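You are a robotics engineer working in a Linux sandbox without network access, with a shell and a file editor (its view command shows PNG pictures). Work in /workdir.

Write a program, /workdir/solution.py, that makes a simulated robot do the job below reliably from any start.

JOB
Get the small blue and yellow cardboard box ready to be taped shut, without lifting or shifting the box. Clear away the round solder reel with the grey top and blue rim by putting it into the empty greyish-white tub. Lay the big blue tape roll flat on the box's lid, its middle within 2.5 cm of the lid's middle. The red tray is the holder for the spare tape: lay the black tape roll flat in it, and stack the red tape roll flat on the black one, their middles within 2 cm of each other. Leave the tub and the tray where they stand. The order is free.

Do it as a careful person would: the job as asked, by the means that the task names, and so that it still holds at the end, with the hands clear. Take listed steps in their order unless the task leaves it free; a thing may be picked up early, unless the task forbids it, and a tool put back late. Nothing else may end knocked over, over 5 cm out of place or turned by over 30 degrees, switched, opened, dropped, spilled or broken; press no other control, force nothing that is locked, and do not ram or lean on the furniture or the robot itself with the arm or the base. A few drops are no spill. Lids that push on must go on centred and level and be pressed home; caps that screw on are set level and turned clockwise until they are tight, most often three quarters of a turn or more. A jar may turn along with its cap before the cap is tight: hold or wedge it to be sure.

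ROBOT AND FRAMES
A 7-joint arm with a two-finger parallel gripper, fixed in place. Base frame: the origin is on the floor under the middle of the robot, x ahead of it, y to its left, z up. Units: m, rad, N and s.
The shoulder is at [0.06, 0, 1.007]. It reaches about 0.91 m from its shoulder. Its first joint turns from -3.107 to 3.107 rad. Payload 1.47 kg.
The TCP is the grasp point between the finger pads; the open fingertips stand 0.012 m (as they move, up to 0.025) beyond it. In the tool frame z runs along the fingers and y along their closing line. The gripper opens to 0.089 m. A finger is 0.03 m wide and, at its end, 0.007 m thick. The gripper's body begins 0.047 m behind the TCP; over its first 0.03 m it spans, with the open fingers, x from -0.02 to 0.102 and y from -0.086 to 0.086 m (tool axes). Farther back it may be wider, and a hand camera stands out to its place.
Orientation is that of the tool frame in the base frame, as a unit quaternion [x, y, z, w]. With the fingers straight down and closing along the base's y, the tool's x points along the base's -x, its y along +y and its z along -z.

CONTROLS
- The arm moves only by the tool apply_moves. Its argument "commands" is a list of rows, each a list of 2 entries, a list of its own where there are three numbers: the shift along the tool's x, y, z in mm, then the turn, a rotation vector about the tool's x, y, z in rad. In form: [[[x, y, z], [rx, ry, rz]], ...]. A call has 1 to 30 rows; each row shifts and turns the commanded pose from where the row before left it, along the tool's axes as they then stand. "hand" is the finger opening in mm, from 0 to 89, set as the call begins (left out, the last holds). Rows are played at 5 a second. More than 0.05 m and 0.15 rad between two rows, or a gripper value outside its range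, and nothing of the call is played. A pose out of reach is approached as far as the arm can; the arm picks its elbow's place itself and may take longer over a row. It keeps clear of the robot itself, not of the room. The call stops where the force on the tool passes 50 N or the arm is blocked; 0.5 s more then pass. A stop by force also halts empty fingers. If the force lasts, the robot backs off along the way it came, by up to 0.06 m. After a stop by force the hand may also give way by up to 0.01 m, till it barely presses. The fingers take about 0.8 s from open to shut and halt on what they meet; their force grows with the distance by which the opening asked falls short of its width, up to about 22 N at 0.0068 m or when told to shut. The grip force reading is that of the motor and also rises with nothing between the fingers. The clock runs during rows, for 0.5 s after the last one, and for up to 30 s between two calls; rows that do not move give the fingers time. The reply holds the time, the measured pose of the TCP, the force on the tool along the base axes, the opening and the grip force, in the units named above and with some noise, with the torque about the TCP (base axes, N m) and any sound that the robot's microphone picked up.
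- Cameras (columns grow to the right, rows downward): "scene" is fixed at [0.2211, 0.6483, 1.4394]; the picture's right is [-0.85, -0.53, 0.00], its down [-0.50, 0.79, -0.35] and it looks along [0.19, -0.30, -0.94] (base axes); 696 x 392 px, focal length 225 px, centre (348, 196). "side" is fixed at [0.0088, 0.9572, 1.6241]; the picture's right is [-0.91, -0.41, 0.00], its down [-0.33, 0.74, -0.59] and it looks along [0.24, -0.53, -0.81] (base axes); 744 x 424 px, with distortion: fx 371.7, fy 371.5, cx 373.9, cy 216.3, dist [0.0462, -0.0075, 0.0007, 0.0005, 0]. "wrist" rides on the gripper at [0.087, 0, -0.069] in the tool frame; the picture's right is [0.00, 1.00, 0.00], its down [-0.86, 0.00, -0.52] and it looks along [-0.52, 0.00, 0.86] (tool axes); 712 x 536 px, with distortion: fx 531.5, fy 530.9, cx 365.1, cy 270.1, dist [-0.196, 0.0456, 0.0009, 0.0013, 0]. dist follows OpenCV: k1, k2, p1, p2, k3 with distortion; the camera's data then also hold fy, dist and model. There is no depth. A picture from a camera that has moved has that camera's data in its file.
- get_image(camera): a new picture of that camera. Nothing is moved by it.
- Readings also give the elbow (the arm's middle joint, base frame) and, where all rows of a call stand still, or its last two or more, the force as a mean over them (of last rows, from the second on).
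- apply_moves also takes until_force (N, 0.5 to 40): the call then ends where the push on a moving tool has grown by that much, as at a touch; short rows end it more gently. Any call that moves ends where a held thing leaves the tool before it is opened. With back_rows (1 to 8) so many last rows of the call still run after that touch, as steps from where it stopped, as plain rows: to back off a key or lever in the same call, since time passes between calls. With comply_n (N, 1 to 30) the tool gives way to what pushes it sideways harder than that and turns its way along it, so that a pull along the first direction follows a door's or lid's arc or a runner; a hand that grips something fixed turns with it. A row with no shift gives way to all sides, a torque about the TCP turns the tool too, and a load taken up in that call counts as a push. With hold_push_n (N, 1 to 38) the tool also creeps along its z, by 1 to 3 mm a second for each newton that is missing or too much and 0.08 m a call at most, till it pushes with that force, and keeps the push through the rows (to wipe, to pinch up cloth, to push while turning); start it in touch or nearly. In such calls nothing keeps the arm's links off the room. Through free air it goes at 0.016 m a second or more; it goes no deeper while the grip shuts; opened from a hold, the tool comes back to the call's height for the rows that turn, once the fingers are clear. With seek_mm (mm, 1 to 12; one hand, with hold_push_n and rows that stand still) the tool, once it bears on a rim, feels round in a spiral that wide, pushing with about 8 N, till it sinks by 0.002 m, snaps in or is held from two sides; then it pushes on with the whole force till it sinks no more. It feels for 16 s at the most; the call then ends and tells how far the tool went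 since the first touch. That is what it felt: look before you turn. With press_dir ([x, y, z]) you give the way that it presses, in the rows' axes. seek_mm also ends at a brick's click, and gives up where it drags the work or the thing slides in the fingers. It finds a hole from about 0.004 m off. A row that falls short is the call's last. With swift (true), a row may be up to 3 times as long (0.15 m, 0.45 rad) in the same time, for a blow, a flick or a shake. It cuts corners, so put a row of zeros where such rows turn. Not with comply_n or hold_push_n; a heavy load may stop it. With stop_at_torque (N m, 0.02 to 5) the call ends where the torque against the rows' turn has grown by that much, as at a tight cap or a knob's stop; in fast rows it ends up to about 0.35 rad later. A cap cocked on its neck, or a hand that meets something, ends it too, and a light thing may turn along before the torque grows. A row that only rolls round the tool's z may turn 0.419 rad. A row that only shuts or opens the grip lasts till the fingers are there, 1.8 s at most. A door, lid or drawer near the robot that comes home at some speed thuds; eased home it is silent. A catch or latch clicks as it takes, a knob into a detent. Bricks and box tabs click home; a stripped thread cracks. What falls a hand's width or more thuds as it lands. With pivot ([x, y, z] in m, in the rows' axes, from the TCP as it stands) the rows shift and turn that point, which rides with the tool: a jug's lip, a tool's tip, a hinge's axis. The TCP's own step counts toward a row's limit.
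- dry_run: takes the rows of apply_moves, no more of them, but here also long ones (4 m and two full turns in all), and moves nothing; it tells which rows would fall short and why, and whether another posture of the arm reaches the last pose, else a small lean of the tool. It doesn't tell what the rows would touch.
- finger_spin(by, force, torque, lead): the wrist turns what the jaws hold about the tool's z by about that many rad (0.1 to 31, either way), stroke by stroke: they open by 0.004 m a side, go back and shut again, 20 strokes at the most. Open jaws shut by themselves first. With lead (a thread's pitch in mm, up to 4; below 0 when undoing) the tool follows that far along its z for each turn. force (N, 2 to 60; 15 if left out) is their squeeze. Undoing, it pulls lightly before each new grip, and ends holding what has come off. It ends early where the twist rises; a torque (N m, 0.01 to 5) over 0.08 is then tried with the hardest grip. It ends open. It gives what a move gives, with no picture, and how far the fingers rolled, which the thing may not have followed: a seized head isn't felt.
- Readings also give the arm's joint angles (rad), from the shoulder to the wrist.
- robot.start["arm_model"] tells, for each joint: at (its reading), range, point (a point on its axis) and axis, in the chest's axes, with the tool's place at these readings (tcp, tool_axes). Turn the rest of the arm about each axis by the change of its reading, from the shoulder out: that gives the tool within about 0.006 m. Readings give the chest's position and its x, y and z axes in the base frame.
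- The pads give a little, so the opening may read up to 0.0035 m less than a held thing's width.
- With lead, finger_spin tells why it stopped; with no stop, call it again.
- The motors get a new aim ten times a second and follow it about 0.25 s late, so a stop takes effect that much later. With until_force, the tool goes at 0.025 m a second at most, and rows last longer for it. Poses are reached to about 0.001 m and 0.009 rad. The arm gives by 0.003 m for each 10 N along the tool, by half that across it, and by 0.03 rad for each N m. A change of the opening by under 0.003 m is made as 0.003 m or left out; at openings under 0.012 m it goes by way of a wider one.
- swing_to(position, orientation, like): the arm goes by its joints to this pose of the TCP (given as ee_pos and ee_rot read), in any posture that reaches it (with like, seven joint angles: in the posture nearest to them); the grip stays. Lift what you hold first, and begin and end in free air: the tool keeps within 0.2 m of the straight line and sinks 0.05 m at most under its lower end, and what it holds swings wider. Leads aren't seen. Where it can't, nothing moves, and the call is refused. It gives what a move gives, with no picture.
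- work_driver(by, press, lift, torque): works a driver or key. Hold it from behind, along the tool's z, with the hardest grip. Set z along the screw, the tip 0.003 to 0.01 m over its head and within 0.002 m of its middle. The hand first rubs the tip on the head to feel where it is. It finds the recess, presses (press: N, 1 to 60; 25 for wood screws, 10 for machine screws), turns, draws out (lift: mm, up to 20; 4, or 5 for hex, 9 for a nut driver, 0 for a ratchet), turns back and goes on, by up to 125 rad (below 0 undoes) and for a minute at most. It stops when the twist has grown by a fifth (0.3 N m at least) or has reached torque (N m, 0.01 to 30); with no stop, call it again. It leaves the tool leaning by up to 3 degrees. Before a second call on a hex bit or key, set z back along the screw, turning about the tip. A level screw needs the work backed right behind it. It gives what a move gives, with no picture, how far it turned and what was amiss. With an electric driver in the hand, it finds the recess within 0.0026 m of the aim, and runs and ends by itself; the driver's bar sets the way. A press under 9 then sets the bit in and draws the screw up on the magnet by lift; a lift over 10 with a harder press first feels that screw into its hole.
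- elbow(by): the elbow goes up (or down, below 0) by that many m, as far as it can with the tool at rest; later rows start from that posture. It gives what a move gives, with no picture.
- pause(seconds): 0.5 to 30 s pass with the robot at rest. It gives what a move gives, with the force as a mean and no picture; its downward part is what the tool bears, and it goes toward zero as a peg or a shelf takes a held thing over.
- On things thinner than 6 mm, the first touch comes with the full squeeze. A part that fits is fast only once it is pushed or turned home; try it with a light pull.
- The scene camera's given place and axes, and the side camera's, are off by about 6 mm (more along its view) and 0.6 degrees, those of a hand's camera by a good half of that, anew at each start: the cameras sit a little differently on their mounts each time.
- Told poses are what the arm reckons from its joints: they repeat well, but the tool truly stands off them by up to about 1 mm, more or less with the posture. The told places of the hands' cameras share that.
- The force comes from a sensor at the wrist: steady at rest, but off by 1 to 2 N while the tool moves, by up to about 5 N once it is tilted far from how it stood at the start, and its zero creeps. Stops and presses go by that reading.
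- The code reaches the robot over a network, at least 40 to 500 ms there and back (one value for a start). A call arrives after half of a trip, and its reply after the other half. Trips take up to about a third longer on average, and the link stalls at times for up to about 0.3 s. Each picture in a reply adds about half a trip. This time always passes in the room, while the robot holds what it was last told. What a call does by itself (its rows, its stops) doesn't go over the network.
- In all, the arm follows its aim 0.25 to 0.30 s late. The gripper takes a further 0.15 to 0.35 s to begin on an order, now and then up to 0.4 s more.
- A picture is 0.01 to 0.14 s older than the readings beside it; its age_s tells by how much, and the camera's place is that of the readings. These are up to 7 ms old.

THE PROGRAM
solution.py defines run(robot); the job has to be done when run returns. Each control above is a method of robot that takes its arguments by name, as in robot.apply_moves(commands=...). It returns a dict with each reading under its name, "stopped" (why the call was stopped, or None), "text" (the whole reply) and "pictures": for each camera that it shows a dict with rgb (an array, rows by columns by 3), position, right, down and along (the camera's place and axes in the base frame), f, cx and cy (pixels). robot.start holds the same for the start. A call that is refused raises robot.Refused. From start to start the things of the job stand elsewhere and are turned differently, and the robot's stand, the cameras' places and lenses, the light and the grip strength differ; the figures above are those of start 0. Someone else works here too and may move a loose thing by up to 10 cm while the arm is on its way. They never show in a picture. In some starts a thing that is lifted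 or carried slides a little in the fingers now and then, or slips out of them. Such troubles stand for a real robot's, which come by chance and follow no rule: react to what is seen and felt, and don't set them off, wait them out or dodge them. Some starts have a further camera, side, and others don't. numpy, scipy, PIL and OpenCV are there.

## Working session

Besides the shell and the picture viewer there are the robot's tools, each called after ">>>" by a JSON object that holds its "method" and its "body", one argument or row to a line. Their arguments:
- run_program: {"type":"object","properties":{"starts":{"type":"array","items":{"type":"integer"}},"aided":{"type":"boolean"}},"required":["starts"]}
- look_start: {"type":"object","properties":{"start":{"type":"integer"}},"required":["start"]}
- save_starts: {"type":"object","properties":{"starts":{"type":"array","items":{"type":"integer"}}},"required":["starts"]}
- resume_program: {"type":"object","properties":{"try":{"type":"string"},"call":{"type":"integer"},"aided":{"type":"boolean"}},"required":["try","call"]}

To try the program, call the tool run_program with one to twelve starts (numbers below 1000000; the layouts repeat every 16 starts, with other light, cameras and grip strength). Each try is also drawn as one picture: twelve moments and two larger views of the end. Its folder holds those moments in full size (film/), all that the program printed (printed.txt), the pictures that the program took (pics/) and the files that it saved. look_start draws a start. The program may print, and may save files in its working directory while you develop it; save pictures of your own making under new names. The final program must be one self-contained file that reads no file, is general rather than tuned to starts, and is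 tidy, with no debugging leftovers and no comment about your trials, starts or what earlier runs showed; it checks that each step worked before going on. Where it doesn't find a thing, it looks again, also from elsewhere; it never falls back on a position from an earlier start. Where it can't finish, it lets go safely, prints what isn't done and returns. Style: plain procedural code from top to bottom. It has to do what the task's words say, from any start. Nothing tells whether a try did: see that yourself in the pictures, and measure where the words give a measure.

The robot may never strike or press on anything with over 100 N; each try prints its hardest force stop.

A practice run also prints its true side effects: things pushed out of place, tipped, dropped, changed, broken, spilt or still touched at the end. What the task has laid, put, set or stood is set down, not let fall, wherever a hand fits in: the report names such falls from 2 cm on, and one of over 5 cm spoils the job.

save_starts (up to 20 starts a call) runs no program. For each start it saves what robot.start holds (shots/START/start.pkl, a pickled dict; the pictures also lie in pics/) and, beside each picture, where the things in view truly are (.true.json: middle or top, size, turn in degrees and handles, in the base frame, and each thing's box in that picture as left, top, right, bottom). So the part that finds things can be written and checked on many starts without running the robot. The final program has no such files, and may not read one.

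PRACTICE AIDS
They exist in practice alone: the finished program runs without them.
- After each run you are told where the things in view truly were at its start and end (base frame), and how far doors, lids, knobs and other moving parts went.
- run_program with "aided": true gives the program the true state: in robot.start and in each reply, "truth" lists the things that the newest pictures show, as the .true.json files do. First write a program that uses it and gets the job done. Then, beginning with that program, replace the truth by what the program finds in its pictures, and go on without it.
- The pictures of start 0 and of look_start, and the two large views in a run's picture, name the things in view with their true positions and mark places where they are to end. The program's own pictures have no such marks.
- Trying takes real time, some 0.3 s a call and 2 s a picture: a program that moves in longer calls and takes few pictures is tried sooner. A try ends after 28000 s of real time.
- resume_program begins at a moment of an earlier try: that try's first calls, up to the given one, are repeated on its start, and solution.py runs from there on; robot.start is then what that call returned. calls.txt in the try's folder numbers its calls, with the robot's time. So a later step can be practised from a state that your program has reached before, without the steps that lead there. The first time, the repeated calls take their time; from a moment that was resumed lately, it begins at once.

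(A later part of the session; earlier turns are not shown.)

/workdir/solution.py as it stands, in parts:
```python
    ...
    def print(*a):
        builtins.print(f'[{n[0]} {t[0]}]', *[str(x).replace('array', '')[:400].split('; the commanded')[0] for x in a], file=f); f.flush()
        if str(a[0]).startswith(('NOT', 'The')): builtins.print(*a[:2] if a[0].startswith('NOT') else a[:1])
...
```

```bash
cd /workdir && cp main.py tmp/main_v6.py && grep -v '# DEBUG' main.py > solution.py && python - <<'E'
import ast,re
src=open('solution.py').read()
t=ast.parse(src)
print('lines',src.count('\n'),'long',[i+1 for i,l in enumerate(src.split('\n')) if len(l)>120])
names=[n.name for n in t.body if isinstance(n,ast.FunctionDef)]
for n in t.body:
    if isinstance(n,ast.Assign):
        for x in ast.walk(n.targets[0]):
            if isinstance(x,ast.Name): names.append(x.id)
print('unused',[n for n in names if len(re.findall(r'\b'+n+r'\b',src))<2])
print([l for l in src.split('\n') if 'print' in l or 'truth' in l or 'open(' in l])
E
python -m pyflakes solution.py 2>&1 | head; md5sum solution.py
```

```text
lines 1016 long []
unused ['run']
['        print(f"The {NAMES[hold[\'name\']]} slipped out of the fingers.")', "            print('The robot refused a call:', refusal)", "        print('Done:' if is_done(job, name, target) else 'NOT done:', NAMES[name], PLACES[target])"]
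python3.13: No module named pyflakes
5c4989b92496a1fd8d5332d9aef4b2a9  solution.py
```

>>> {"method": "run_program", "body": {
  "starts": [112,113,114,115,116,117,118,119,120,121,122,123]
}}

```text
start 112: the program ran to its end; ended at 212 s after 108 calls; force stops 0; side effects: none; picture: runs/023_start112/film.png
truly, at the start (base frame, m): solder reel middle [0.424, 0.495, 0.762], turned 135.0 degrees; white parts tub middle [0.169, 0.8, 0.75], turned 77.0 degrees; blue tape roll middle [0.207, 0.52, 0.735], turned 48.0 degrees; flux paste box middle [0.424, 0.495, 0.735], turned 135.0 degrees; insulating tape middle [0.609, 0.118, 0.729], turned 82.0 degrees; red parts tray top [0.494, 0.316, 0.724], turned 102.0 degrees; insulating tape middle [0.701, 0.176, 0.729], turned 105.0 degrees; lid middle [0.587, 0.523, 0.863], turned -45.0 degrees; lid middle [0.636, 0.474, 0.863], turned -45.0 degrees; red parts tray middle [0.494, 0.316, 0.729], turned 102.0 degrees; alcohol bottle middle [0.587, 0.523, 0.794], turned -45.0 degrees
truly, at the end (base frame, m): solder reel middle [0.167, 0.8, 0.736], turned 161.0 degrees; white parts tub middle [0.169, 0.8, 0.75], turned 77.0 degrees; blue tape roll middle [0.423, 0.496, 0.765], turned 29.0 degrees; flux paste box middle [0.424, 0.495, 0.735], turned 135.0 degrees; insulating tape middle [0.494, 0.317, 0.733], turned 106.0 degrees; red parts tray top [0.494, 0.316, 0.724], turned 102.0 degrees; insulating tape middle [0.493, 0.318, 0.752], turned 126.0 degrees; lid middle [0.587, 0.523, 0.863], turned -45.0 degrees; lid middle [0.636, 0.474, 0.863], turned -45.0 degrees; alcohol bottle middle [0.587, 0.523, 0.794], turned -45.0 degrees; glass dish middle [0.528, 0.578, 0.737], turned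 135.0 degrees; distilled water bottle middle [0.636, 0.474, 0.794], turned -45.0 degrees; board scrubbing brush middle [0.387, 0.677, 0.728], turned 135.0 degrees; red parts tray middle [0.494, 0.316, 0.729], turned 102.0 degrees; scorched short fuse middle [0.422, 0.715, 0.725], turned 143.0 degrees; smoky plastic pot middle [0.633, 0.68, 0.745], turned 135.0 degrees
truly, parts that move: wire clip jaw turns from 0 (shut) to 26 (open) degrees: -0 at the start, -0 to -0 on the way, -0 at the end
Done: black tape into the tray
Done: red tape onto the black tape
Done: solder reel into the tub
Done: blue roll onto the box

start 113: the program ran to its end; ended at 217 s after 126 calls; force stops 0; side effects: none; picture: runs/023_start113/film.png
truly, at the start (base frame, m): solder reel middle [0.389, 0.46, 0.762], turned 135.0 degrees; white parts tub middle [0.326, 0.556, 0.75], turned 170.0 degrees; blue tape roll middle [0.213, 0.473, 0.735], turned -130.0 degrees; flux paste box middle [0.389, 0.46, 0.735], turned 135.0 degrees; insulating tape middle [0.716, 0.142, 0.729], turned 8.0 degrees; red parts tray top [0.518, 0.335, 0.724], turned 17.0 degrees; insulating tape middle [0.718, 0.353, 0.729], turned -161.0 degrees; lid middle [0.601, 0.438, 0.863], turned -45.0 degrees; red parts tray middle [0.518, 0.335, 0.729], turned 17.0 degrees; lid middle [0.552, 0.488, 0.863], turned -45.0 degrees; distilled water bottle middle [0.601, 0.438, 0.794], turned -45.0 degrees; alcohol bottle middle [0.552, 0.488, 0.794], turned -45.0 degrees
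truly, at the end (base frame, m): solder reel middle [0.326, 0.556, 0.736], turned 123.0 degrees; white parts tub middle [0.326, 0.556, 0.75], turned 170.0 degrees; blue tape roll middle [0.389, 0.458, 0.765], turned -148.0 degrees; flux paste box middle [0.389, 0.46, 0.735], turned 135.0 degrees; insulating tape middle [0.518, 0.334, 0.733], turned 0.0 degrees; red parts tray top [0.518, 0.335, 0.724], turned 17.0 degrees; insulating tape middle [0.518, 0.334, 0.752], turned -167.0 degrees; lid middle [0.552, 0.488, 0.863], turned -45.0 degrees; lid middle [0.601, 0.438, 0.863], turned -45.0 degrees; alcohol bottle middle [0.552, 0.488, 0.794], turned -45.0 degrees; glass dish middle [0.493, 0.542, 0.737], turned 135.0 degrees; distilled water bottle middle [0.601, 0.438, 0.794], turned -45.0 degrees; board scrubbing brush middle [0.351, 0.641, 0.728], turned 135.0 degrees; red parts tray middle [0.518, 0.335, 0.729], turned 17.0 degrees; scorched short fuse middle [0.387, 0.68, 0.725], turned 143.0 degrees; smoky plastic pot middle [0.598, 0.644, 0.745], turned 135.0 degrees
truly, parts that move: wire clip jaw turns from 0 (shut) to 26 (open) degrees: -0 at the start, -0 to -0 on the way, -0 at the end
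The black tape slipped out of the fingers.
Done: black tape into the tray
Done: red tape onto the black tape
Done: solder reel into the tub
Done: blue roll onto the box

start 114: the program ran to its end; ended at 185 s after 108 calls; force stops 0; side effects: none; picture: runs/023_start114/film.png
truly, at the start (base frame, m): solder reel middle [0.354, 0.566, 0.762], turned 135.0 degrees; white parts tub middle [0.083, 0.752, 0.75], turned 105.0 degrees; blue tape roll middle [0.268, 0.647, 0.735], turned 55.0 degrees; flux paste box middle [0.354, 0.566, 0.735], turned 135.0 degrees; insulating tape middle [0.701, 0.231, 0.729], turned -60.0 degrees; red parts tray top [0.402, 0.425, 0.724], turned 39.0 degrees; insulating tape middle [0.648, 0.095, 0.729], turned 32.0 degrees; red parts tray middle [0.402, 0.425, 0.729], turned 39.0 degrees; lid middle [0.566, 0.544, 0.863], turned -45.0 degrees; lid middle [0.516, 0.594, 0.863], turned -45.0 degrees; distilled water bottle middle [0.566, 0.544, 0.794], turned -45.0 degrees; alcohol bottle middle [0.516, 0.594, 0.794], turned -45.0 degrees; glass dish middle [0.458, 0.648, 0.737], turned 135.0 degrees
truly, at the end (base frame, m): solder reel middle [0.081, 0.752, 0.736], turned 162.0 degrees; white parts tub middle [0.083, 0.752, 0.75], turned 105.0 degrees; blue tape roll middle [0.354, 0.565, 0.765], turned 44.0 degrees; flux paste box middle [0.354, 0.566, 0.735], turned 135.0 degrees; insulating tape middle [0.404, 0.425, 0.733], turned -29.0 degrees; red parts tray top [0.402, 0.425, 0.724], turned 39.0 degrees; insulating tape middle [0.404, 0.425, 0.752], turned 74.0 degrees; lid middle [0.516, 0.594, 0.863], turned -45.0 degrees; lid middle [0.566, 0.544, 0.863], turned -45.0 degrees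; alcohol bottle middle [0.516, 0.594, 0.794], turned -45.0 degrees; glass dish middle [0.458, 0.648, 0.737], turned 135.0 degrees; distilled water bottle middle [0.566, 0.544, 0.794], turned -45.0 degrees; red parts tray middle [0.402, 0.425, 0.729], turned 39.0 degrees; board scrubbing brush middle [0.316, 0.747, 0.728], turned 135.0 degrees; scorched short fuse middle [0.351, 0.786, 0.725], turned 143.0 degrees; smoky plastic pot middle [0.562, 0.75, 0.745], turned 135.0 degrees
truly, parts that move: wire clip jaw turns from 0 (shut) to 26 (open) degrees: -0 at the start, -0 to -0 on the way, -0 at the end
Done: black tape into the tray
Done: red tape onto the black tape
Done: solder reel into the tub
Done: blue roll onto the box

start 115: the program ran to its end; ended at 210 s after 141 calls; force stops 0; side effects: none; picture: runs/023_start115/film.png
truly, at the start (base frame, m): solder reel middle [0.318, 0.46, 0.762], turned 135.0 degrees; white parts tub middle [0.074, 0.753, 0.75], turned 112.0 degrees; blue tape roll middle [0.129, 0.594, 0.735], turned 38.0 degrees; flux paste box middle [0.318, 0.46, 0.735], turned 135.0 degrees; insulating tape middle [0.626, 0.112, 0.729], turned 15.0 degrees; red parts tray top [0.409, 0.362, 0.724], turned -152.0 degrees; insulating tape middle [0.501, 0.218, 0.729], turned 176.0 degrees
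truly, at the end (base frame, m): solder reel middle [0.075, 0.754, 0.736], turned 168.0 degrees; white parts tub middle [0.074, 0.753, 0.75], turned 112.0 degrees; blue tape roll middle [0.318, 0.46, 0.765], turned 9.0 degrees; flux paste box middle [0.318, 0.46, 0.735], turned 135.0 degrees; insulating tape middle [0.409, 0.363, 0.733], turned 16.0 degrees; red parts tray top [0.409, 0.362, 0.724], turned -152.0 degrees; insulating tape middle [0.41, 0.363, 0.752], turned 156.0 degrees; lid middle [0.481, 0.488, 0.863], turned -45.0 degrees; lid middle [0.53, 0.438, 0.863], turned -45.0 degrees; alcohol bottle middle [0.481, 0.488, 0.794], turned -45.0 degrees; glass dish middle [0.422, 0.542, 0.737], turned 135.0 degrees; red parts tray middle [0.409, 0.362, 0.729], turned -152.0 degrees; distilled water bottle middle [0.53, 0.438, 0.794], turned -45.0 degrees; board scrubbing brush middle [0.281, 0.641, 0.728], turned 135.0 degrees; scorched short fuse middle [0.316, 0.68, 0.725], turned 143.0 degrees; smoky plastic pot middle [0.527, 0.644, 0.745], turned 135.0 degrees
truly, parts that move: wire clip jaw turns from 0 (shut) to 26 (open) degrees: -0 at the start, -0 to -0 on the way, -0 at the end
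The black tape slipped out of the fingers.
The black tape slipped out of the fingers.
Done: black tape into the tray
Done: red tape onto the black tape
Done: solder reel into the tub
Done: blue roll onto the box

start 116: the program ran to its end; ended at 169 s after 108 calls; force stops 0; side effects: none; picture: runs/023_start116/film.png
truly, at the start (base frame, m): solder reel middle [0.354, 0.566, 0.762], turned 135.0 degrees; white parts tub middle [0.071, 0.808, 0.75], turned 61.0 degrees; blue tape roll middle [0.088, 0.652, 0.735], turned -33.0 degrees; flux paste box middle [0.354, 0.566, 0.735], turned 135.0 degrees; insulating tape middle [0.614, 0.461, 0.729], turned 128.0 degrees; red parts tray top [0.397, 0.385, 0.724], turned -148.0 degrees; insulating tape middle [0.558, 0.226, 0.729], turned 88.0 degrees; red parts tray middle [0.397, 0.385, 0.729], turned -148.0 degrees; lid middle [0.516, 0.594, 0.863], turned -45.0 degrees; lid middle [0.566, 0.544, 0.863], turned -45.0 degrees
truly, at the end (base frame, m): solder reel middle [0.071, 0.808, 0.736], turned 164.0 degrees; white parts tub middle [0.071, 0.808, 0.75], turned 61.0 degrees; blue tape roll middle [0.353, 0.566, 0.765], turned -58.0 degrees; flux paste box middle [0.353, 0.566, 0.735], turned 135.0 degrees; insulating tape middle [0.397, 0.385, 0.733], turned 107.0 degrees; red parts tray top [0.397, 0.385, 0.724], turned -148.0 degrees; insulating tape middle [0.397, 0.385, 0.752], turned 112.0 degrees; lid middle [0.516, 0.594, 0.863], turned -45.0 degrees; lid middle [0.566, 0.544, 0.863], turned -45.0 degrees; alcohol bottle middle [0.516, 0.594, 0.794], turned -45.0 degrees; glass dish middle [0.458, 0.648, 0.737], turned 135.0 degrees; distilled water bottle middle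 [0.566, 0.544, 0.794], turned -45.0 degrees; board scrubbing brush middle [0.316, 0.747, 0.728], turned 135.0 degrees; red parts tray middle [0.397, 0.385, 0.729], turned -148.0 degrees; smoky plastic pot middle [0.562, 0.75, 0.745], turned 135.0 degrees; transistor packet middle [0.608, 0.665, 0.728], turned 135.0 degrees
truly, parts that move: temperature dial turns from -120 (shut) to 120 (open) degrees: -120 at the start, -120 to -120 on the way, -120 at the end
Done: black tape into the tray
Done: red tape onto the black tape
Done: solder reel into the tub
Done: blue roll onto the box

start 117: the program ran to its end; ended at 170 s after 115 calls; force stops 0; side effects: none; picture: runs/023_start117/film.png
truly, at the start (base frame, m): solder reel middle [0.354, 0.495, 0.762], turned 135.0 degrees; white parts tub middle [0.152, 0.773, 0.75], turned -47.0 degrees; blue tape roll middle [0.17, 0.518, 0.735], turned 106.0 degrees; flux paste box middle [0.354, 0.495, 0.735], turned 135.0 degrees; insulating tape middle [0.646, 0.383, 0.729], turned 82.0 degrees; red parts tray top [0.448, 0.338, 0.724], turned 78.0 degrees; insulating tape middle [0.514, 0.179, 0.729], turned 67.0 degrees; lid middle [0.566, 0.474, 0.863], turned -45.0 degrees; lid middle [0.516, 0.523, 0.863], turned -45.0 degrees; red parts tray middle [0.448, 0.338, 0.729], turned 78.0 degrees; distilled water bottle middle [0.566, 0.474, 0.794], turned -45.0 degrees; alcohol bottle middle [0.516, 0.523, 0.794], turned -45.0 degrees; glass dish middle [0.458, 0.578, 0.737], turned 135.0 degrees; disc thermostat middle [0.728, 0.297, 0.729], turned 135.0 degrees; new short pink fuse middle [0.746, 0.315, 0.727], turned 135.0 degrees; blue spare relay middle [0.765, 0.334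, 0.732], turned 135.0 degrees
truly, at the end (base frame, m): solder reel middle [0.154, 0.771, 0.736], turned 160.0 degrees; white parts tub middle [0.152, 0.773, 0.75], turned -47.0 degrees; blue tape roll middle [0.352, 0.495, 0.765], turned 89.0 degrees; flux paste box middle [0.353, 0.495, 0.735], turned 135.0 degrees; insulating tape middle [0.447, 0.338, 0.733], turned 51.0 degrees; red parts tray top [0.448, 0.338, 0.724], turned 78.0 degrees; insulating tape middle [0.447, 0.339, 0.752], turned 89.0 degrees; lid middle [0.516, 0.523, 0.863], turned -45.0 degrees; lid middle [0.566, 0.474, 0.863], turned -45.0 degrees; alcohol bottle middle [0.516, 0.523, 0.794], turned -45.0 degrees; glass dish middle [0.458, 0.578, 0.737], turned 135.0 degrees; distilled water bottle middle [0.566, 0.474, 0.794], turned -45.0 degrees; board scrubbing brush middle [0.316, 0.677, 0.728], turned 135.0 degrees; red parts tray middle [0.448, 0.338, 0.729], turned 78.0 degrees; smoky plastic pot middle [0.562, 0.68, 0.745], turned 135.0 degrees; transistor packet middle [0.608, 0.594, 0.728], turned 135.0 degrees
truly, parts that move: wire clip jaw turns from 0 (shut) to 26 (open) degrees: -0 at the start, -0 to -0 on the way, -0 at the end
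Done: black tape into the tray
Done: red tape onto the black tape
Done: solder reel into the tub
Done: blue roll onto the box

start 118: the program ran to its end; ended at 177 s after 108 calls; force stops 0; side effects: none; picture: runs/023_start118/film.png
truly, at the start (base frame, m): solder reel middle [0.389, 0.46, 0.762], turned 135.0 degrees; white parts tub middle [0.126, 0.617, 0.75], turned 101.0 degrees; blue tape roll middle [0.284, 0.569, 0.735], turned 84.0 degrees; flux paste box middle [0.389, 0.46, 0.735], turned 135.0 degrees; insulating tape middle [0.687, 0.37, 0.729], turned -178.0 degrees; red parts tray top [0.602, 0.265, 0.724], turned 152.0 degrees; insulating tape middle [0.522, 0.144, 0.729], turned 137.0 degrees; red parts tray middle [0.602, 0.265, 0.729], turned 152.0 degrees
truly, at the end (base frame, m): solder reel middle [0.126, 0.616, 0.736], turned 163.0 degrees; white parts tub middle [0.126, 0.617, 0.75], turned 101.0 degrees; blue tape roll middle [0.389, 0.459, 0.765], turned 73.0 degrees; flux paste box middle [0.389, 0.46, 0.735], turned 135.0 degrees; insulating tape middle [0.603, 0.265, 0.733], turned 129.0 degrees; red parts tray top [0.602, 0.265, 0.724], turned 152.0 degrees; insulating tape middle [0.603, 0.265, 0.752], turned 146.0 degrees; lid middle [0.552, 0.488, 0.863], turned -45.0 degrees; lid middle [0.601, 0.438, 0.863], turned -45.0 degrees; alcohol bottle middle [0.552, 0.488, 0.794], turned -45.0 degrees; glass dish middle [0.493, 0.542, 0.737], turned 135.0 degrees; distilled water bottle middle [0.601, 0.438, 0.794], turned -45.0 degrees; board scrubbing brush middle [0.351, 0.641, 0.728], turned 135.0 degrees; smoky plastic pot middle [0.598, 0.644, 0.745], turned 135.0 degrees; transistor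 packet middle [0.643, 0.559, 0.728], turned 135.0 degrees; pink knob middle [0.589, 0.653, 0.732], turned 135.0 degrees
Done: black tape into the tray
Done: red tape onto the black tape
Done: solder reel into the tub
Done: blue roll onto the box

start 119: the program ran to its end; ended at 158 s after 108 calls; force stops 0; side effects: none; picture: runs/023_start119/film.png
truly, at the start (base frame, m): solder reel middle [0.318, 0.46, 0.762], turned 135.0 degrees; white parts tub middle [0.078, 0.611, 0.75], turned 127.0 degrees; blue tape roll middle [0.153, 0.508, 0.735], turned 158.0 degrees; flux paste box middle [0.318, 0.46, 0.735], turned 135.0 degrees; insulating tape middle [0.561, 0.345, 0.729], turned 80.0 degrees; red parts tray top [0.362, 0.256, 0.724], turned 64.0 degrees; insulating tape middle [0.458, 0.153, 0.729], turned 5.0 degrees
truly, at the end (base frame, m): solder reel middle [0.08, 0.611, 0.736], turned 165.0 degrees; white parts tub middle [0.08, 0.611, 0.75], turned 127.0 degrees; blue tape roll middle [0.317, 0.459, 0.765], turned 139.0 degrees; flux paste box middle [0.318, 0.46, 0.735], turned 135.0 degrees; insulating tape middle [0.362, 0.255, 0.733], turned 55.0 degrees; red parts tray top [0.362, 0.256, 0.724], turned 64.0 degrees; insulating tape middle [0.362, 0.255, 0.752], turned 34.0 degrees; lid middle [0.481, 0.488, 0.863], turned -45.0 degrees; lid middle [0.53, 0.438, 0.863], turned -45.0 degrees; alcohol bottle middle [0.481, 0.488, 0.794], turned -45.0 degrees; glass dish middle [0.422, 0.542, 0.737], turned 135.0 degrees; distilled water bottle middle [0.53, 0.438, 0.794], turned -45.0 degrees; board scrubbing brush middle [0.281, 0.641, 0.728], turned 135.0 degrees; red parts tray middle [0.362, 0.256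, 0.729], turned 64.0 degrees; smoky plastic pot middle [0.527, 0.644, 0.745], turned 135.0 degrees; transistor packet middle [0.573, 0.559, 0.728], turned 135.0 degrees
Done: black tape into the tray
Done: red tape onto the black tape
Done: solder reel into the tub
Done: blue roll onto the box

start 120: the program ran to its end; ended at 188 s after 108 calls; force stops 0; side effects: none; picture: runs/023_start120/film.png
truly, at the start (base frame, m): solder reel middle [0.354, 0.424, 0.762], turned 135.0 degrees; white parts tub middle [0.141, 0.636, 0.75], turned -135.0 degrees; blue tape roll middle [0.197, 0.513, 0.735], turned 129.0 degrees; flux paste box middle [0.354, 0.424, 0.735], turned 135.0 degrees; insulating tape middle [0.477, 0.375, 0.729], turned 20.0 degrees; red parts tray top [0.371, 0.243, 0.724], turned -112.0 degrees; insulating tape middle [0.489, 0.134, 0.729], turned 56.0 degrees; red parts tray middle [0.371, 0.243, 0.729], turned -112.0 degrees; lid middle [0.566, 0.403, 0.863], turned -45.0 degrees; lid middle [0.516, 0.453, 0.863], turned -45.0 degrees; distilled water bottle middle [0.566, 0.403, 0.794], turned -45.0 degrees; alcohol bottle middle [0.516, 0.453, 0.794], turned -45.0 degrees
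truly, at the end (base frame, m): solder reel middle [0.141, 0.637, 0.736], turned 161.0 degrees; white parts tub middle [0.142, 0.636, 0.75], turned -135.0 degrees; blue tape roll middle [0.353, 0.424, 0.765], turned 110.0 degrees; flux paste box middle [0.353, 0.424, 0.735], turned 135.0 degrees; insulating tape middle [0.372, 0.242, 0.733], turned 69.0 degrees; red parts tray top [0.371, 0.243, 0.724], turned -112.0 degrees; insulating tape middle [0.373, 0.243, 0.752], turned 77.0 degrees; lid middle [0.516, 0.453, 0.863], turned -45.0 degrees; lid middle [0.566, 0.403, 0.863], turned -45.0 degrees; alcohol bottle middle [0.516, 0.453, 0.794], turned -45.0 degrees; glass dish middle [0.458, 0.507, 0.737], turned 135.0 degrees; distilled water bottle middle [0.566, 0.403, 0.794], turned -45.0 degrees; board scrubbing brush middle [0.316, 0.606, 0.728], turned 135.0 degrees; red parts tray middle [0.371, 0.243, 0.729], turned -112.0 degrees; smoky plastic pot middle [0.562, 0.609, 0.745], turned 135.0 degrees; transistor packet middle [0.608, 0.523, 0.728], turned 135.0 degrees
Done: black tape into the tray
Done: red tape onto the black tape
Done: solder reel into the tub
Done: blue roll onto the box

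start 121: the program ran to its end; ended at 176 s after 120 calls; force stops 0; side effects: none; picture: runs/023_start121/film.png
truly, at the start (base frame, m): solder reel middle [0.389, 0.53, 0.762], turned 135.0 degrees; white parts tub middle [0.078, 0.689, 0.75], turned 146.0 degrees; blue tape roll middle [0.25, 0.545, 0.735], turned 123.0 degrees; flux paste box middle [0.389, 0.53, 0.735], turned 135.0 degrees; insulating tape middle [0.642, 0.146, 0.729], turned 162.0 degrees; red parts tray top [0.498, 0.412, 0.724], turned 57.0 degrees; insulating tape middle [0.421, 0.317, 0.729], turned -112.0 degrees
truly, at the end (base frame, m): solder reel middle [0.078, 0.688, 0.736], turned 167.0 degrees; white parts tub middle [0.078, 0.689, 0.75], turned 146.0 degrees; blue tape roll middle [0.388, 0.53, 0.765], turned 109.0 degrees; flux paste box middle [0.389, 0.53, 0.735], turned 135.0 degrees; insulating tape middle [0.498, 0.412, 0.733], turned 151.0 degrees; red parts tray top [0.498, 0.412, 0.724], turned 57.0 degrees; insulating tape middle [0.497, 0.412, 0.752], turned -155.0 degrees; lid middle [0.552, 0.559, 0.863], turned -45.0 degrees; lid middle [0.601, 0.509, 0.863], turned -45.0 degrees; alcohol bottle middle [0.552, 0.559, 0.794], turned -45.0 degrees; glass dish middle [0.493, 0.613, 0.737], turned 135.0 degrees; distilled water bottle middle [0.601, 0.509, 0.794], turned -45.0 degrees; red parts tray middle [0.498, 0.412, 0.729], turned 57.0 degrees; board scrubbing brush middle [0.351, 0.712, 0.728], turned 135.0 degrees; smoky plastic pot middle [0.598, 0.715, 0.745], turned 135.0 degrees; yellow power board middle [0.365, 0.82, 0.736], turned 143.0 degrees
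Done: black tape into the tray
Done: red tape onto the black tape
Done: solder reel into the tub
Done: blue roll onto the box

start 122: the program ran to its end; ended at 198 s after 109 calls; force stops 0; side effects: none; picture: runs/023_start122/film.png
truly, at the start (base frame, m): solder reel middle [0.354, 0.495, 0.762], turned 135.0 degrees; white parts tub middle [0.052, 0.625, 0.75], turned -24.0 degrees; blue tape roll middle [0.176, 0.521, 0.735], turned 150.0 degrees; flux paste box middle [0.354, 0.495, 0.735], turned 135.0 degrees; insulating tape middle [0.655, 0.244, 0.729], turned -145.0 degrees; red parts tray top [0.445, 0.38, 0.724], turned 131.0 degrees; insulating tape middle [0.674, 0.373, 0.729], turned 14.0 degrees; lid middle [0.516, 0.523, 0.863], turned -45.0 degrees; lid middle [0.566, 0.474, 0.863], turned -45.0 degrees; red parts tray middle [0.445, 0.38, 0.729], turned 131.0 degrees; alcohol bottle middle [0.516, 0.523, 0.794], turned -45.0 degrees; distilled water bottle middle [0.566, 0.474, 0.794], turned -45.0 degrees; glass dish middle [0.458, 0.578, 0.737], turned 135.0 degrees; board scrubbing brush middle [0.316, 0.677, 0.728], turned 135.0 degrees; transistor packet middle [0.608, 0.594, 0.728], turned 135.0 degrees; disc thermostat middle [0.728, 0.297, 0.729], turned 135.0 degrees
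truly, at the end (base frame, m): solder reel middle [0.052, 0.626, 0.736], turned 168.0 degrees; white parts tub middle [0.052, 0.625, 0.75], turned -24.0 degrees; blue tape roll middle [0.353, 0.496, 0.765], turned 133.0 degrees; flux paste box middle [0.353, 0.495, 0.735], turned 135.0 degrees; insulating tape middle [0.444, 0.38, 0.733], turned -166.0 degrees; red parts tray top [0.445, 0.38, 0.724], turned 131.0 degrees; insulating tape middle [0.444, 0.381, 0.752], turned 42.0 degrees; lid middle [0.516, 0.523, 0.863], turned -45.0 degrees; lid middle [0.566, 0.474, 0.863], turned -45.0 degrees; alcohol bottle middle [0.516, 0.523, 0.794], turned -45.0 degrees; glass dish middle [0.458, 0.578, 0.737], turned 135.0 degrees; distilled water bottle middle [0.566, 0.474, 0.794], turned -45.0 degrees; red parts tray middle [0.445, 0.38, 0.729], turned 131.0 degrees; board scrubbing brush middle [0.316, 0.677, 0.728], turned 135.0 degrees; smoky plastic pot middle [0.562, 0.68, 0.745], turned 135.0 degrees; transistor packet middle [0.608, 0.594, 0.728], turned 135.0 degrees
Done: black tape into the tray
Done: red tape onto the black tape
Done: solder reel into the tub
Done: blue roll onto the box

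start 123: the program ran to its end; ended at 259 s after 124 calls; force stops 0; side effects: none; picture: runs/023_start123/film.png
truly, at the start (base frame, m): solder reel middle [0.283, 0.495, 0.762], turned 135.0 degrees; white parts tub middle [0.052, 0.779, 0.75], turned 117.0 degrees; blue tape roll middle [0.067, 0.586, 0.735], turned -1.0 degrees; flux paste box middle [0.283, 0.495, 0.735], turned 135.0 degrees; insulating tape middle [0.605, 0.441, 0.729], turned 58.0 degrees; red parts tray top [0.238, 0.365, 0.724], turned 129.0 degrees; insulating tape middle [0.43, 0.383, 0.729], turned 15.0 degrees; lid middle [0.495, 0.474, 0.863], turned -45.0 degrees; lid middle [0.445, 0.523, 0.863], turned -45.0 degrees; distilled water bottle middle [0.495, 0.474, 0.794], turned -45.0 degrees; alcohol bottle middle [0.445, 0.523, 0.794], turned -45.0 degrees; red parts tray middle [0.238, 0.365, 0.729], turned 129.0 degrees; glass dish middle [0.387, 0.578, 0.737], turned 135.0 degrees; disc thermostat middle [0.658, 0.297, 0.729], turned 135.0 degrees; new short pink fuse middle [0.675, 0.315, 0.727], turned 135.0 degrees; transistor packet middle [0.537, 0.594, 0.728], turned 135.0 degrees
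truly, at the end (base frame, m): solder reel middle [0.056, 0.779, 0.736], turned 160.0 degrees; white parts tub middle [0.052, 0.779, 0.75], turned 117.0 degrees; blue tape roll middle [0.282, 0.495, 0.765], turned -12.0 degrees; flux paste box middle [0.283, 0.495, 0.735], turned 135.0 degrees; insulating tape middle [0.237, 0.364, 0.733], turned 19.0 degrees; red parts tray top [0.238, 0.365, 0.724], turned 129.0 degrees; insulating tape middle [0.236, 0.364, 0.752], turned 63.0 degrees; lid middle [0.445, 0.523, 0.863], turned -45.0 degrees; lid middle [0.495, 0.474, 0.863], turned -45.0 degrees; alcohol bottle middle [0.445, 0.523, 0.794], turned -45.0 degrees; glass dish middle [0.387, 0.578, 0.737], turned 135.0 degrees; red parts tray middle [0.238, 0.365, 0.729], turned 129.0 degrees; distilled water bottle middle [0.495, 0.474, 0.794], turned -45.0 degrees; board scrubbing brush middle [0.245, 0.677, 0.728], turned 135.0 degrees; scorched short fuse middle [0.281, 0.715, 0.725], turned 143.0 degrees; smoky plastic pot middle [0.491, 0.68, 0.745], turned 135.0 degrees
truly, parts that move: wire clip jaw turns from 0 (shut) to 26 (open) degrees: -0 at the start, -0 to -0 on the way, -0 at the end
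Done: black tape into the tray
Done: red tape onto the black tape
Done: solder reel into the tub
Done: blue roll onto the box
```

```bash
cd /workdir && md5sum solution.py runs/023_start112/solution.py && ls runs | tail -13 && cat runs/023_start115/printed.txt && sed -n 1,70p runs/023_start115/calls.txt | cut -c1-150
```

```text
5c4989b92496a1fd8d5332d9aef4b2a9  solution.py
5c4989b92496a1fd8d5332d9aef4b2a9  runs/023_start112/solution.py
022_start97
023_start112
023_start113
023_start114
023_start115
023_start116
023_start117
023_start118
023_start119
023_start120
023_start121
023_start122
023_start123
The black tape slipped out of the fingers.
The black tape slipped out of the fingers.
Done: black tape into the tray
Done: red tape onto the black tape
Done: solder reel into the tub
Done: blue roll onto the box
1 0.8 s apply_moves
2 5.5 s apply_moves
3 5.6 s get_image
4 8.2 s apply_moves
5 8.3 s get_image
6 10.9 s apply_moves
7 11.0 s get_image
8 13.5 s apply_moves
9 13.6 s get_image
10 29.4 s apply_moves
11 29.6 s get_image
12 30.9 s apply_moves
13 34.0 s apply_moves
14 35.4 s apply_moves
15 36.6 s apply_moves
16 36.7 s get_image
17 37.6 s apply_moves
18 40.6 s apply_moves
19 40.7 s get_image
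20 42.8 s apply_moves
21 43.6 s apply_moves
22 44.9 s apply_moves
23 47.4 s apply_moves
24 48.4 s apply_moves
25 50.0 s apply_moves
26 51.8 s apply_moves
27 53.6 s apply_moves
28 53.7 s get_image
29 55.3 s apply_moves
30 57.1 s apply_moves
31 58.5 s apply_moves
32 59.8 s apply_moves
33 59.9 s get_image
34 60.8 s apply_moves
35 63.8 s apply_moves
36 63.9 s get_image
37 65.8 s apply_moves
38 66.6 s apply_moves
39 67.9 s apply_moves
40 68.3 s apply_moves
41 69.3 s apply_moves
42 70.8 s apply_moves
43 72.6 s apply_moves
44 74.2 s apply_moves
45 74.3 s get_image
46 75.8 s apply_moves
47 77.4 s apply_moves
48 78.8 s apply_moves
49 80.1 s apply_moves
50 80.2 s get_image
51 81.1 s apply_moves
52 84.1 s apply_moves
53 84.2 s get_image
54 86.3 s apply_moves
55 87.1 s apply_moves
56 88.4 s apply_moves
57 91.8 s apply_moves
58 91.9 s get_image
59 93.4 s apply_moves
60 95.4 s apply_moves
61 97.7 s apply_moves
62 98.7 s apply_moves
63 100.6 s apply_moves
64 102.2 s apply_moves
65 103.4 s apply_moves
66 106.0 s apply_moves
67 106.2 s get_image
68 107.6 s apply_moves
69 109.4 s apply_moves
70 110.8 s apply_moves
```

View /workdir/runs/023_start115/film.png

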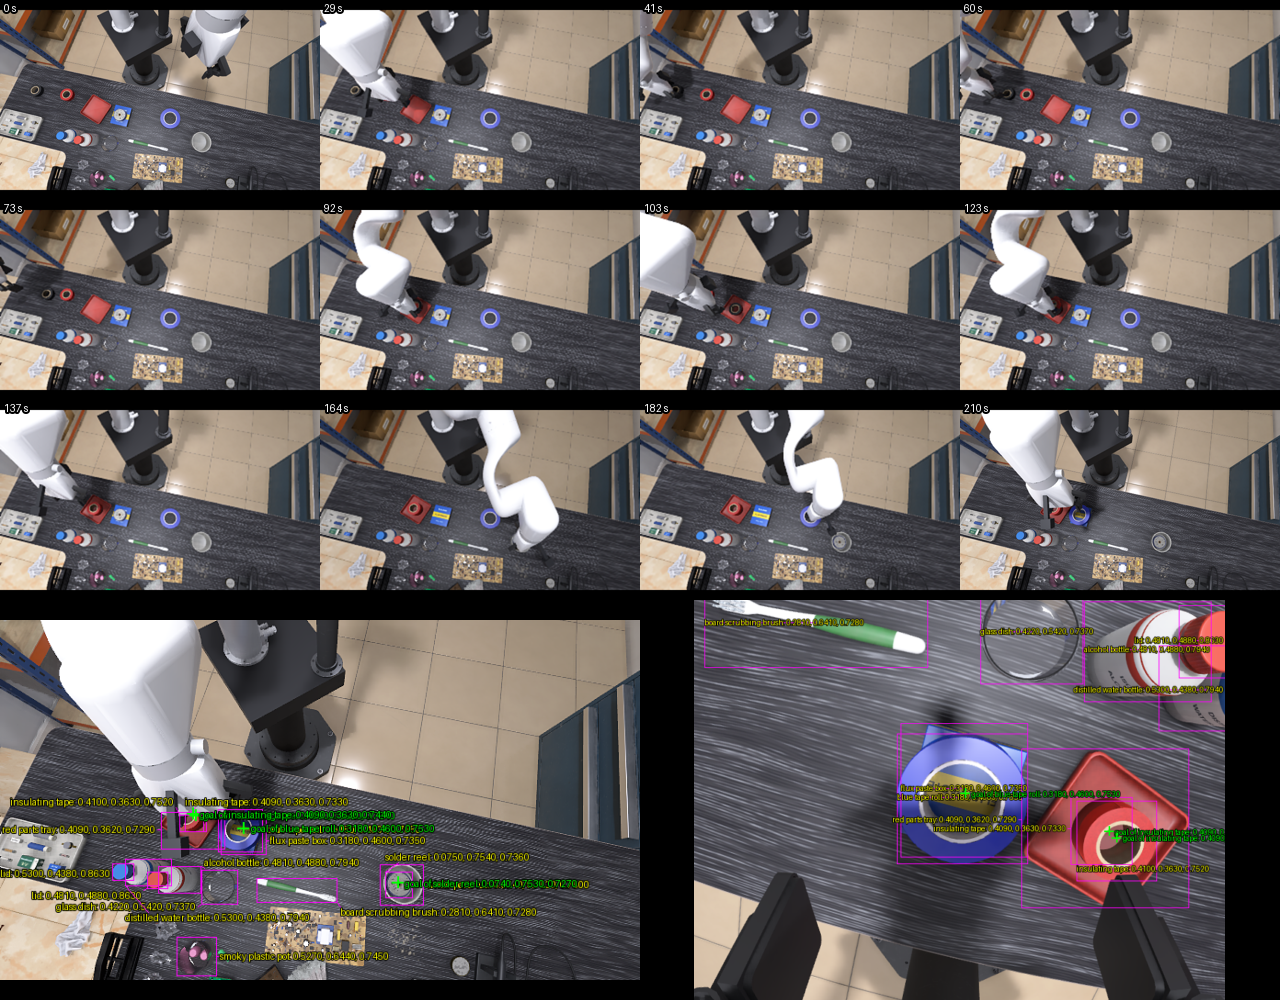

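View /workdir/runs/023_start113/film.png

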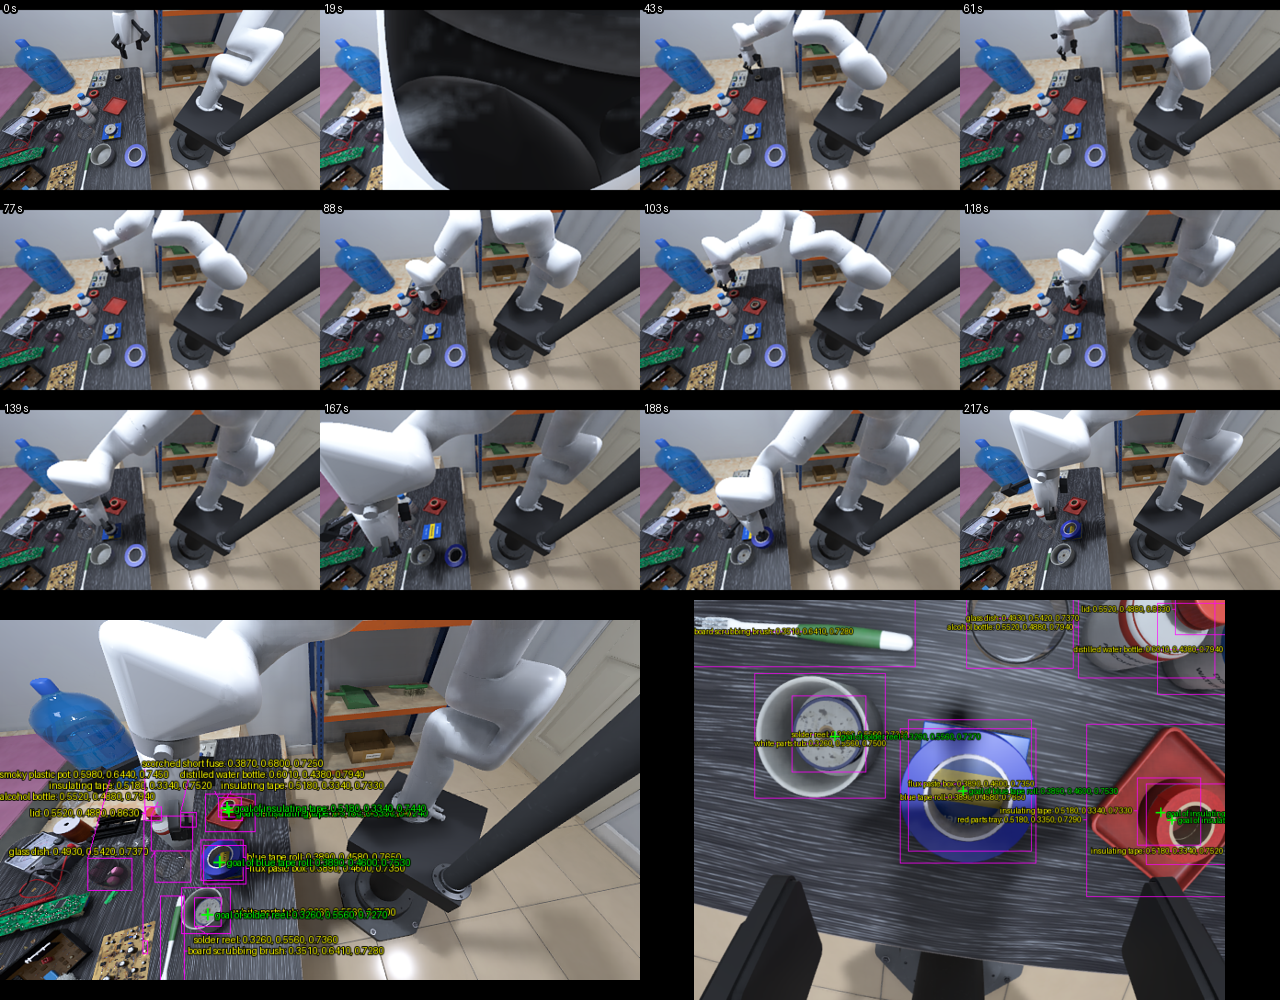

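>>> {"method": "run_program", "body": {
  "starts": [124,125,126,127]
}}

```text
start 124: the program ran to its end; ended at 246 s after 141 calls; force stops 0; side effects: none; picture: runs/024_start124/film.png
truly, at the start (base frame, m): solder reel middle [0.354, 0.495, 0.762], turned 135.0 degrees; white parts tub middle [0.076, 0.726, 0.75], turned -12.0 degrees; blue tape roll middle [0.211, 0.45, 0.735], turned 47.0 degrees; flux paste box middle [0.354, 0.495, 0.735], turned 135.0 degrees; insulating tape middle [0.677, 0.13, 0.729], turned 46.0 degrees; red parts tray top [0.39, 0.302, 0.724], turned 43.0 degrees; insulating tape middle [0.575, 0.193, 0.729], turned -8.0 degrees; red parts tray middle [0.39, 0.302, 0.729], turned 43.0 degrees; lid middle [0.566, 0.474, 0.863], turned -45.0 degrees; lid middle [0.516, 0.523, 0.863], turned -45.0 degrees
truly, at the end (base frame, m): solder reel middle [0.076, 0.719, 0.736], turned 130.0 degrees; white parts tub middle [0.077, 0.72, 0.75], turned -9.0 degrees; blue tape roll middle [0.353, 0.494, 0.765], turned 34.0 degrees; flux paste box middle [0.354, 0.495, 0.735], turned 135.0 degrees; insulating tape middle [0.39, 0.302, 0.733], turned 81.0 degrees; red parts tray top [0.39, 0.302, 0.724], turned 43.0 degrees; insulating tape middle [0.391, 0.302, 0.752], turned 19.0 degrees; lid middle [0.516, 0.523, 0.863], turned -45.0 degrees; lid middle [0.566, 0.474, 0.863], turned -45.0 degrees; alcohol bottle middle [0.516, 0.523, 0.794], turned -45.0 degrees; glass dish middle [0.458, 0.578, 0.737], turned 135.0 degrees; distilled water bottle middle [0.566, 0.474, 0.794], turned -45.0 degrees; board scrubbing brush middle [0.316, 0.677, 0.728], turned 135.0 degrees; red parts tray middle [0.39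, 0.302, 0.729], turned 43.0 degrees; scorched short fuse middle [0.351, 0.715, 0.725], turned 143.0 degrees; smoky plastic pot middle [0.562, 0.68, 0.745], turned 135.0 degrees
truly, parts that move: wire clip jaw turns from 0 (shut) to 26 (open) degrees: -0 at the start, -0 to -0 on the way, -0 at the end
The solder reel slipped out of the fingers.
Done: black tape into the tray
Done: red tape onto the black tape
Done: solder reel into the tub
Done: blue roll onto the box

start 125: the program ran to its end; ended at 244 s after 159 calls; force stops 0; side effects: none; picture: runs/024_start125/film.png
truly, at the start (base frame, m): solder reel middle [0.354, 0.566, 0.762], turned 135.0 degrees; white parts tub middle [0.041, 0.766, 0.75], turned -114.0 degrees; blue tape roll middle [0.228, 0.518, 0.735], turned -75.0 degrees; flux paste box middle [0.354, 0.566, 0.735], turned 135.0 degrees; insulating tape middle [0.636, 0.481, 0.729], turned 178.0 degrees; red parts tray top [0.4, 0.383, 0.724], turned 2.0 degrees; insulating tape middle [0.543, 0.334, 0.729], turned 21.0 degrees
truly, at the end (base frame, m): solder reel middle [0.044, 0.767, 0.736], turned -153.0 degrees; white parts tub middle [0.041, 0.767, 0.75], turned -114.0 degrees; blue tape roll middle [0.354, 0.566, 0.765], turned -88.0 degrees; flux paste box middle [0.354, 0.566, 0.735], turned 135.0 degrees; insulating tape middle [0.401, 0.384, 0.733], turned 136.0 degrees; red parts tray top [0.4, 0.383, 0.724], turned 2.0 degrees; insulating tape middle [0.401, 0.384, 0.752], turned 32.0 degrees; lid middle [0.516, 0.594, 0.863], turned -45.0 degrees; lid middle [0.566, 0.544, 0.863], turned -45.0 degrees; alcohol bottle middle [0.516, 0.594, 0.794], turned -45.0 degrees; glass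 dish middle [0.458, 0.648, 0.737], turned 135.0 degrees; distilled water bottle middle [0.566, 0.544, 0.794], turned -45.0 degrees; board scrubbing brush middle [0.316, 0.747, 0.728], turned 135.0 degrees; red parts tray middle [0.4, 0.383, 0.729], turned 2.0 degrees; smoky plastic pot middle [0.562, 0.75, 0.745], turned 135.0 degrees; transistor packet middle [0.608, 0.665, 0.728], turned 135.0 degrees
The red tape slipped out of the fingers.
The solder reel slipped out of the fingers.
Done: black tape into the tray
Done: red tape onto the black tape
Done: solder reel into the tub
Done: blue roll onto the box

start 126: the program ran to its end; ended at 204 s after 141 calls; force stops 0; side effects: none; picture: runs/024_start126/film.png
truly, at the start (base frame, m): solder reel middle [0.354, 0.495, 0.762], turned 135.0 degrees; white parts tub middle [0.044, 0.723, 0.75], turned -171.0 degrees; blue tape roll middle [0.205, 0.467, 0.735], turned -42.0 degrees; flux paste box middle [0.354, 0.495, 0.735], turned 135.0 degrees; insulating tape middle [0.618, 0.375, 0.729], turned 52.0 degrees; red parts tray top [0.395, 0.351, 0.724], turned -132.0 degrees; insulating tape middle [0.552, 0.229, 0.729], turned 34.0 degrees; red parts tray middle [0.395, 0.351, 0.729], turned -132.0 degrees; lid middle [0.516, 0.523, 0.863], turned -45.0 degrees; lid middle [0.566, 0.474, 0.863], turned -45.0 degrees
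truly, at the end (base frame, m): solder reel middle [0.047, 0.719, 0.736], turned 159.0 degrees; white parts tub middle [0.045, 0.72, 0.75], turned -172.0 degrees; blue tape roll middle [0.352, 0.493, 0.765], turned -52.0 degrees; flux paste box middle [0.353, 0.495, 0.735], turned 135.0 degrees; insulating tape middle [0.394, 0.351, 0.733], turned 28.0 degrees; red parts tray top [0.395, 0.351, 0.724], turned -132.0 degrees; insulating tape middle [0.394, 0.351, 0.752], turned 56.0 degrees; lid middle [0.516, 0.523, 0.863], turned -45.0 degrees; lid middle [0.566, 0.474, 0.863], turned -45.0 degrees; alcohol bottle middle [0.516, 0.523, 0.794], turned -45.0 degrees; glass dish middle [0.458, 0.578, 0.737], turned 135.0 degrees; distilled water bottle middle [0.566, 0.474, 0.794], turned -45.0 degrees; red parts tray middle [0.395, 0.351, 0.729], turned -132.0 degrees; board scrubbing brush middle [0.316, 0.677, 0.728], turned 135.0 degrees; smoky plastic pot middle [0.562, 0.68, 0.745], turned 135.0 degrees; transistor packet middle [0.608, 0.594, 0.728], turned 135.0 degrees
truly, parts that move: temperature dial turns from -120 (shut) to 120 (open) degrees: -120 at the start, -120 to -120 on the way, -120 at the end
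The solder reel slipped out of the fingers.
The solder reel slipped out of the fingers.
Done: black tape into the tray
Done: red tape onto the black tape
Done: solder reel into the tub
Done: blue roll onto the box

start 127: the program ran to its end; ended at 205 s after 124 calls; force stops 0; side effects: none; picture: runs/024_start127/film.png
truly, at the start (base frame, m): solder reel middle [0.424, 0.495, 0.762], turned 135.0 degrees; white parts tub middle [0.21, 0.711, 0.75], turned 107.0 degrees; blue tape roll middle [0.241, 0.524, 0.735], turned 153.0 degrees; flux paste box middle [0.424, 0.495, 0.735], turned 135.0 degrees; insulating tape middle [0.713, 0.422, 0.729], turned 144.0 degrees; red parts tray top [0.479, 0.356, 0.724], turned 36.0 degrees; insulating tape middle [0.655, 0.066, 0.729], turned 156.0 degrees
truly, at the end (base frame, m): solder reel middle [0.211, 0.709, 0.736], turned 157.0 degrees; white parts tub middle [0.21, 0.711, 0.75], turned 107.0 degrees; blue tape roll middle [0.425, 0.495, 0.765], turned 140.0 degrees; flux paste box middle [0.424, 0.495, 0.735], turned 135.0 degrees; insulating tape middle [0.48, 0.356, 0.733], turned 101.0 degrees; red parts tray top [0.479, 0.356, 0.724], turned 36.0 degrees; insulating tape middle [0.481, 0.356, 0.752], turned -169.0 degrees; lid middle [0.587, 0.523, 0.863], turned -45.0 degrees; lid middle [0.636, 0.474, 0.863], turned -45.0 degrees; alcohol bottle middle [0.587, 0.523, 0.794], turned -45.0 degrees; glass dish middle [0.528, 0.578, 0.737], turned 135.0 degrees; distilled water bottle middle [0.636, 0.474, 0.794], turned -45.0 degrees; red parts tray middle [0.479, 0.356, 0.729], turned 36.0 degrees; board scrubbing brush middle [0.387, 0.677, 0.728], turned 135.0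 degrees; scorched short fuse middle [0.422, 0.715, 0.725], turned 143.0 degrees; smoky plastic pot middle [0.633, 0.68, 0.745], turned 135.0 degrees
Done: black tape into the tray
Done: red tape onto the black tape
Done: solder reel into the tub
Done: blue roll onto the box
```

```bash
cd /workdir && cat > tmp/meas.py <<'E'
import numpy as np
# start: reel, tub0, tub1, blue, box0, box1, lower tape, upper tape, tray0, tray1  (x, y; copied from the run reports)
D={112:[(.167,.8),(.169,.8),(.169,.8),(.423,.496),(.424,.495),(.424,.495),(.494,.317),(.493,.318),(.494,.316),(.494,.316)],
113:[(.326,.556),(.326,.556),(.326,.556),(.389,.458),(.389,.46),(.389,.46),(.518,.334),(.518,.334),(.518,.335),(.518,.335)],
114:[(.081,.752),(.083,.752),(.083,.752),(.354,.565),(.354,.566),(.354,.566),(.404,.425),(.404,.425),(.402,.425),(.402,.425)],
115:[(.075,.754),(.074,.753),(.074,.753),(.318,.46),(.318,.46),(.318,.46),(.409,.363),(.41,.363),(.409,.362),(.409,.362)],
116:[(.071,.808),(.071,.808),(.071,.808),(.353,.566),(.354,.566),(.353,.566),(.397,.385),(.397,.385),(.397,.385),(.397,.385)],
117:[(.154,.771),(.152,.773),(.152,.773),(.352,.495),(.354,.495),(.353,.495),(.447,.338),(.447,.339),(.448,.338),(.448,.338)],
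118:[(.126,.616),(.126,.617),(.126,.617),(.389,.459),(.389,.46),(.389,.46),(.603,.265),(.603,.265),(.602,.265),(.602,.265)],
119:[(.08,.611),(.078,.611),(.08,.611),(.317,.459),(.318,.46),(.318,.46),(.362,.255),(.362,.255),(.362,.256),(.362,.256)],
120:[(.141,.637),(.141,.636),(.142,.636),(.353,.424),(.354,.424),(.353,.424),(.372,.242),(.373,.243),(.371,.243),(.371,.243)],
121:[(.078,.688),(.078,.689),(.078,.689),(.388,.53),(.389,.53),(.389,.53),(.498,.412),(.497,.412),(.498,.412),(.498,.412)],
122:[(.052,.626),(.052,.625),(.052,.625),(.353,.496),(.354,.495),(.353,.495),(.444,.38),(.444,.381),(.445,.38),(.445,.38)],
123:[(.056,.779),(.052,.779),(.052,.779),(.282,.495),(.283,.495),(.283,.495),(.237,.364),(.236,.364),(.238,.365),(.238,.365)],
124:[(.076,.719),(.076,.726),(.077,.72),(.353,.494),(.354,.495),(.354,.495),(.39,.302),(.391,.302),(.39,.302),(.39,.302)],
125:[(.044,.767),(.041,.766),(.041,.767),(.354,.566),(.354,.566),(.354,.566),(.401,.384),(.401,.384),(.4,.383),(.4,.383)],
126:[(.047,.719),(.044,.723),(.045,.72),(.352,.493),(.354,.495),(.353,.495),(.394,.351),(.394,.351),(.395,.351),(.395,.351)],
127:[(.211,.709),(.21,.711),(.21,.711),(.425,.495),(.424,.495),(.424,.495),(.48,.356),(.481,.356),(.479,.356),(.479,.356)]}
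pairs={'reel-tub':(0,2),'tub moved':(1,2),'blue-lid':(3,5),'box moved':(4,5),'red-black':(6,7),'black-tray':(6,9),'tray moved':(8,9)}
for k,(a,b) in pairs.items():
    v={s:1000*np.hypot(*np.subtract(p[a],p[b])) for s,p in D.items()}
    s=max(v,key=v.get); print(f'{k:11s} max {v[s]:.1f} mm (start {s})')
E
python tmp/meas.py
grep -c slipped runs/02[34]_*/printed.txt | grep -v ':0'; grep -l 'NOT done' runs/02[34]_*/printed.txt; md5sum solution.py runs/024_start127/solution.py
python - <<'E'
import glob
from PIL import Image, ImageDraw
ds=sorted(glob.glob('/workdir/runs/02[34]_start*'))
M=Image.new('RGB',(4*356,4*268))
for i,d in enumerate(ds):
    im=Image.open(d+'/film.png').convert('RGB').crop((694,600,1226,1000)).resize((356,268))
    ImageDraw.Draw(im).text((4,254),d[-3:],fill='white'); M.paste(im,(i%4*356,i//4*268))
M.save('/workdir/tmp/ends.png')
E
```

```text
reel-tub    max 4.0 mm (start 123)
tub moved   max 6.1 mm (start 124)
blue-lid    max 2.2 mm (start 126)
box moved   max 1.0 mm (start 116)
red-black   max 1.4 mm (start 112)
black-tray  max 2.0 mm (start 114)
tray moved  max 0.0 mm (start 112)
runs/023_start113/printed.txt:1
runs/023_start115/printed.txt:2
runs/024_start124/printed.txt:1
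runs/024_start125/printed.txt:2
runs/024_start126/printed.txt:2
5c4989b92496a1fd8d5332d9aef4b2a9  solution.py
5c4989b92496a1fd8d5332d9aef4b2a9  runs/024_start127/solution.py
```

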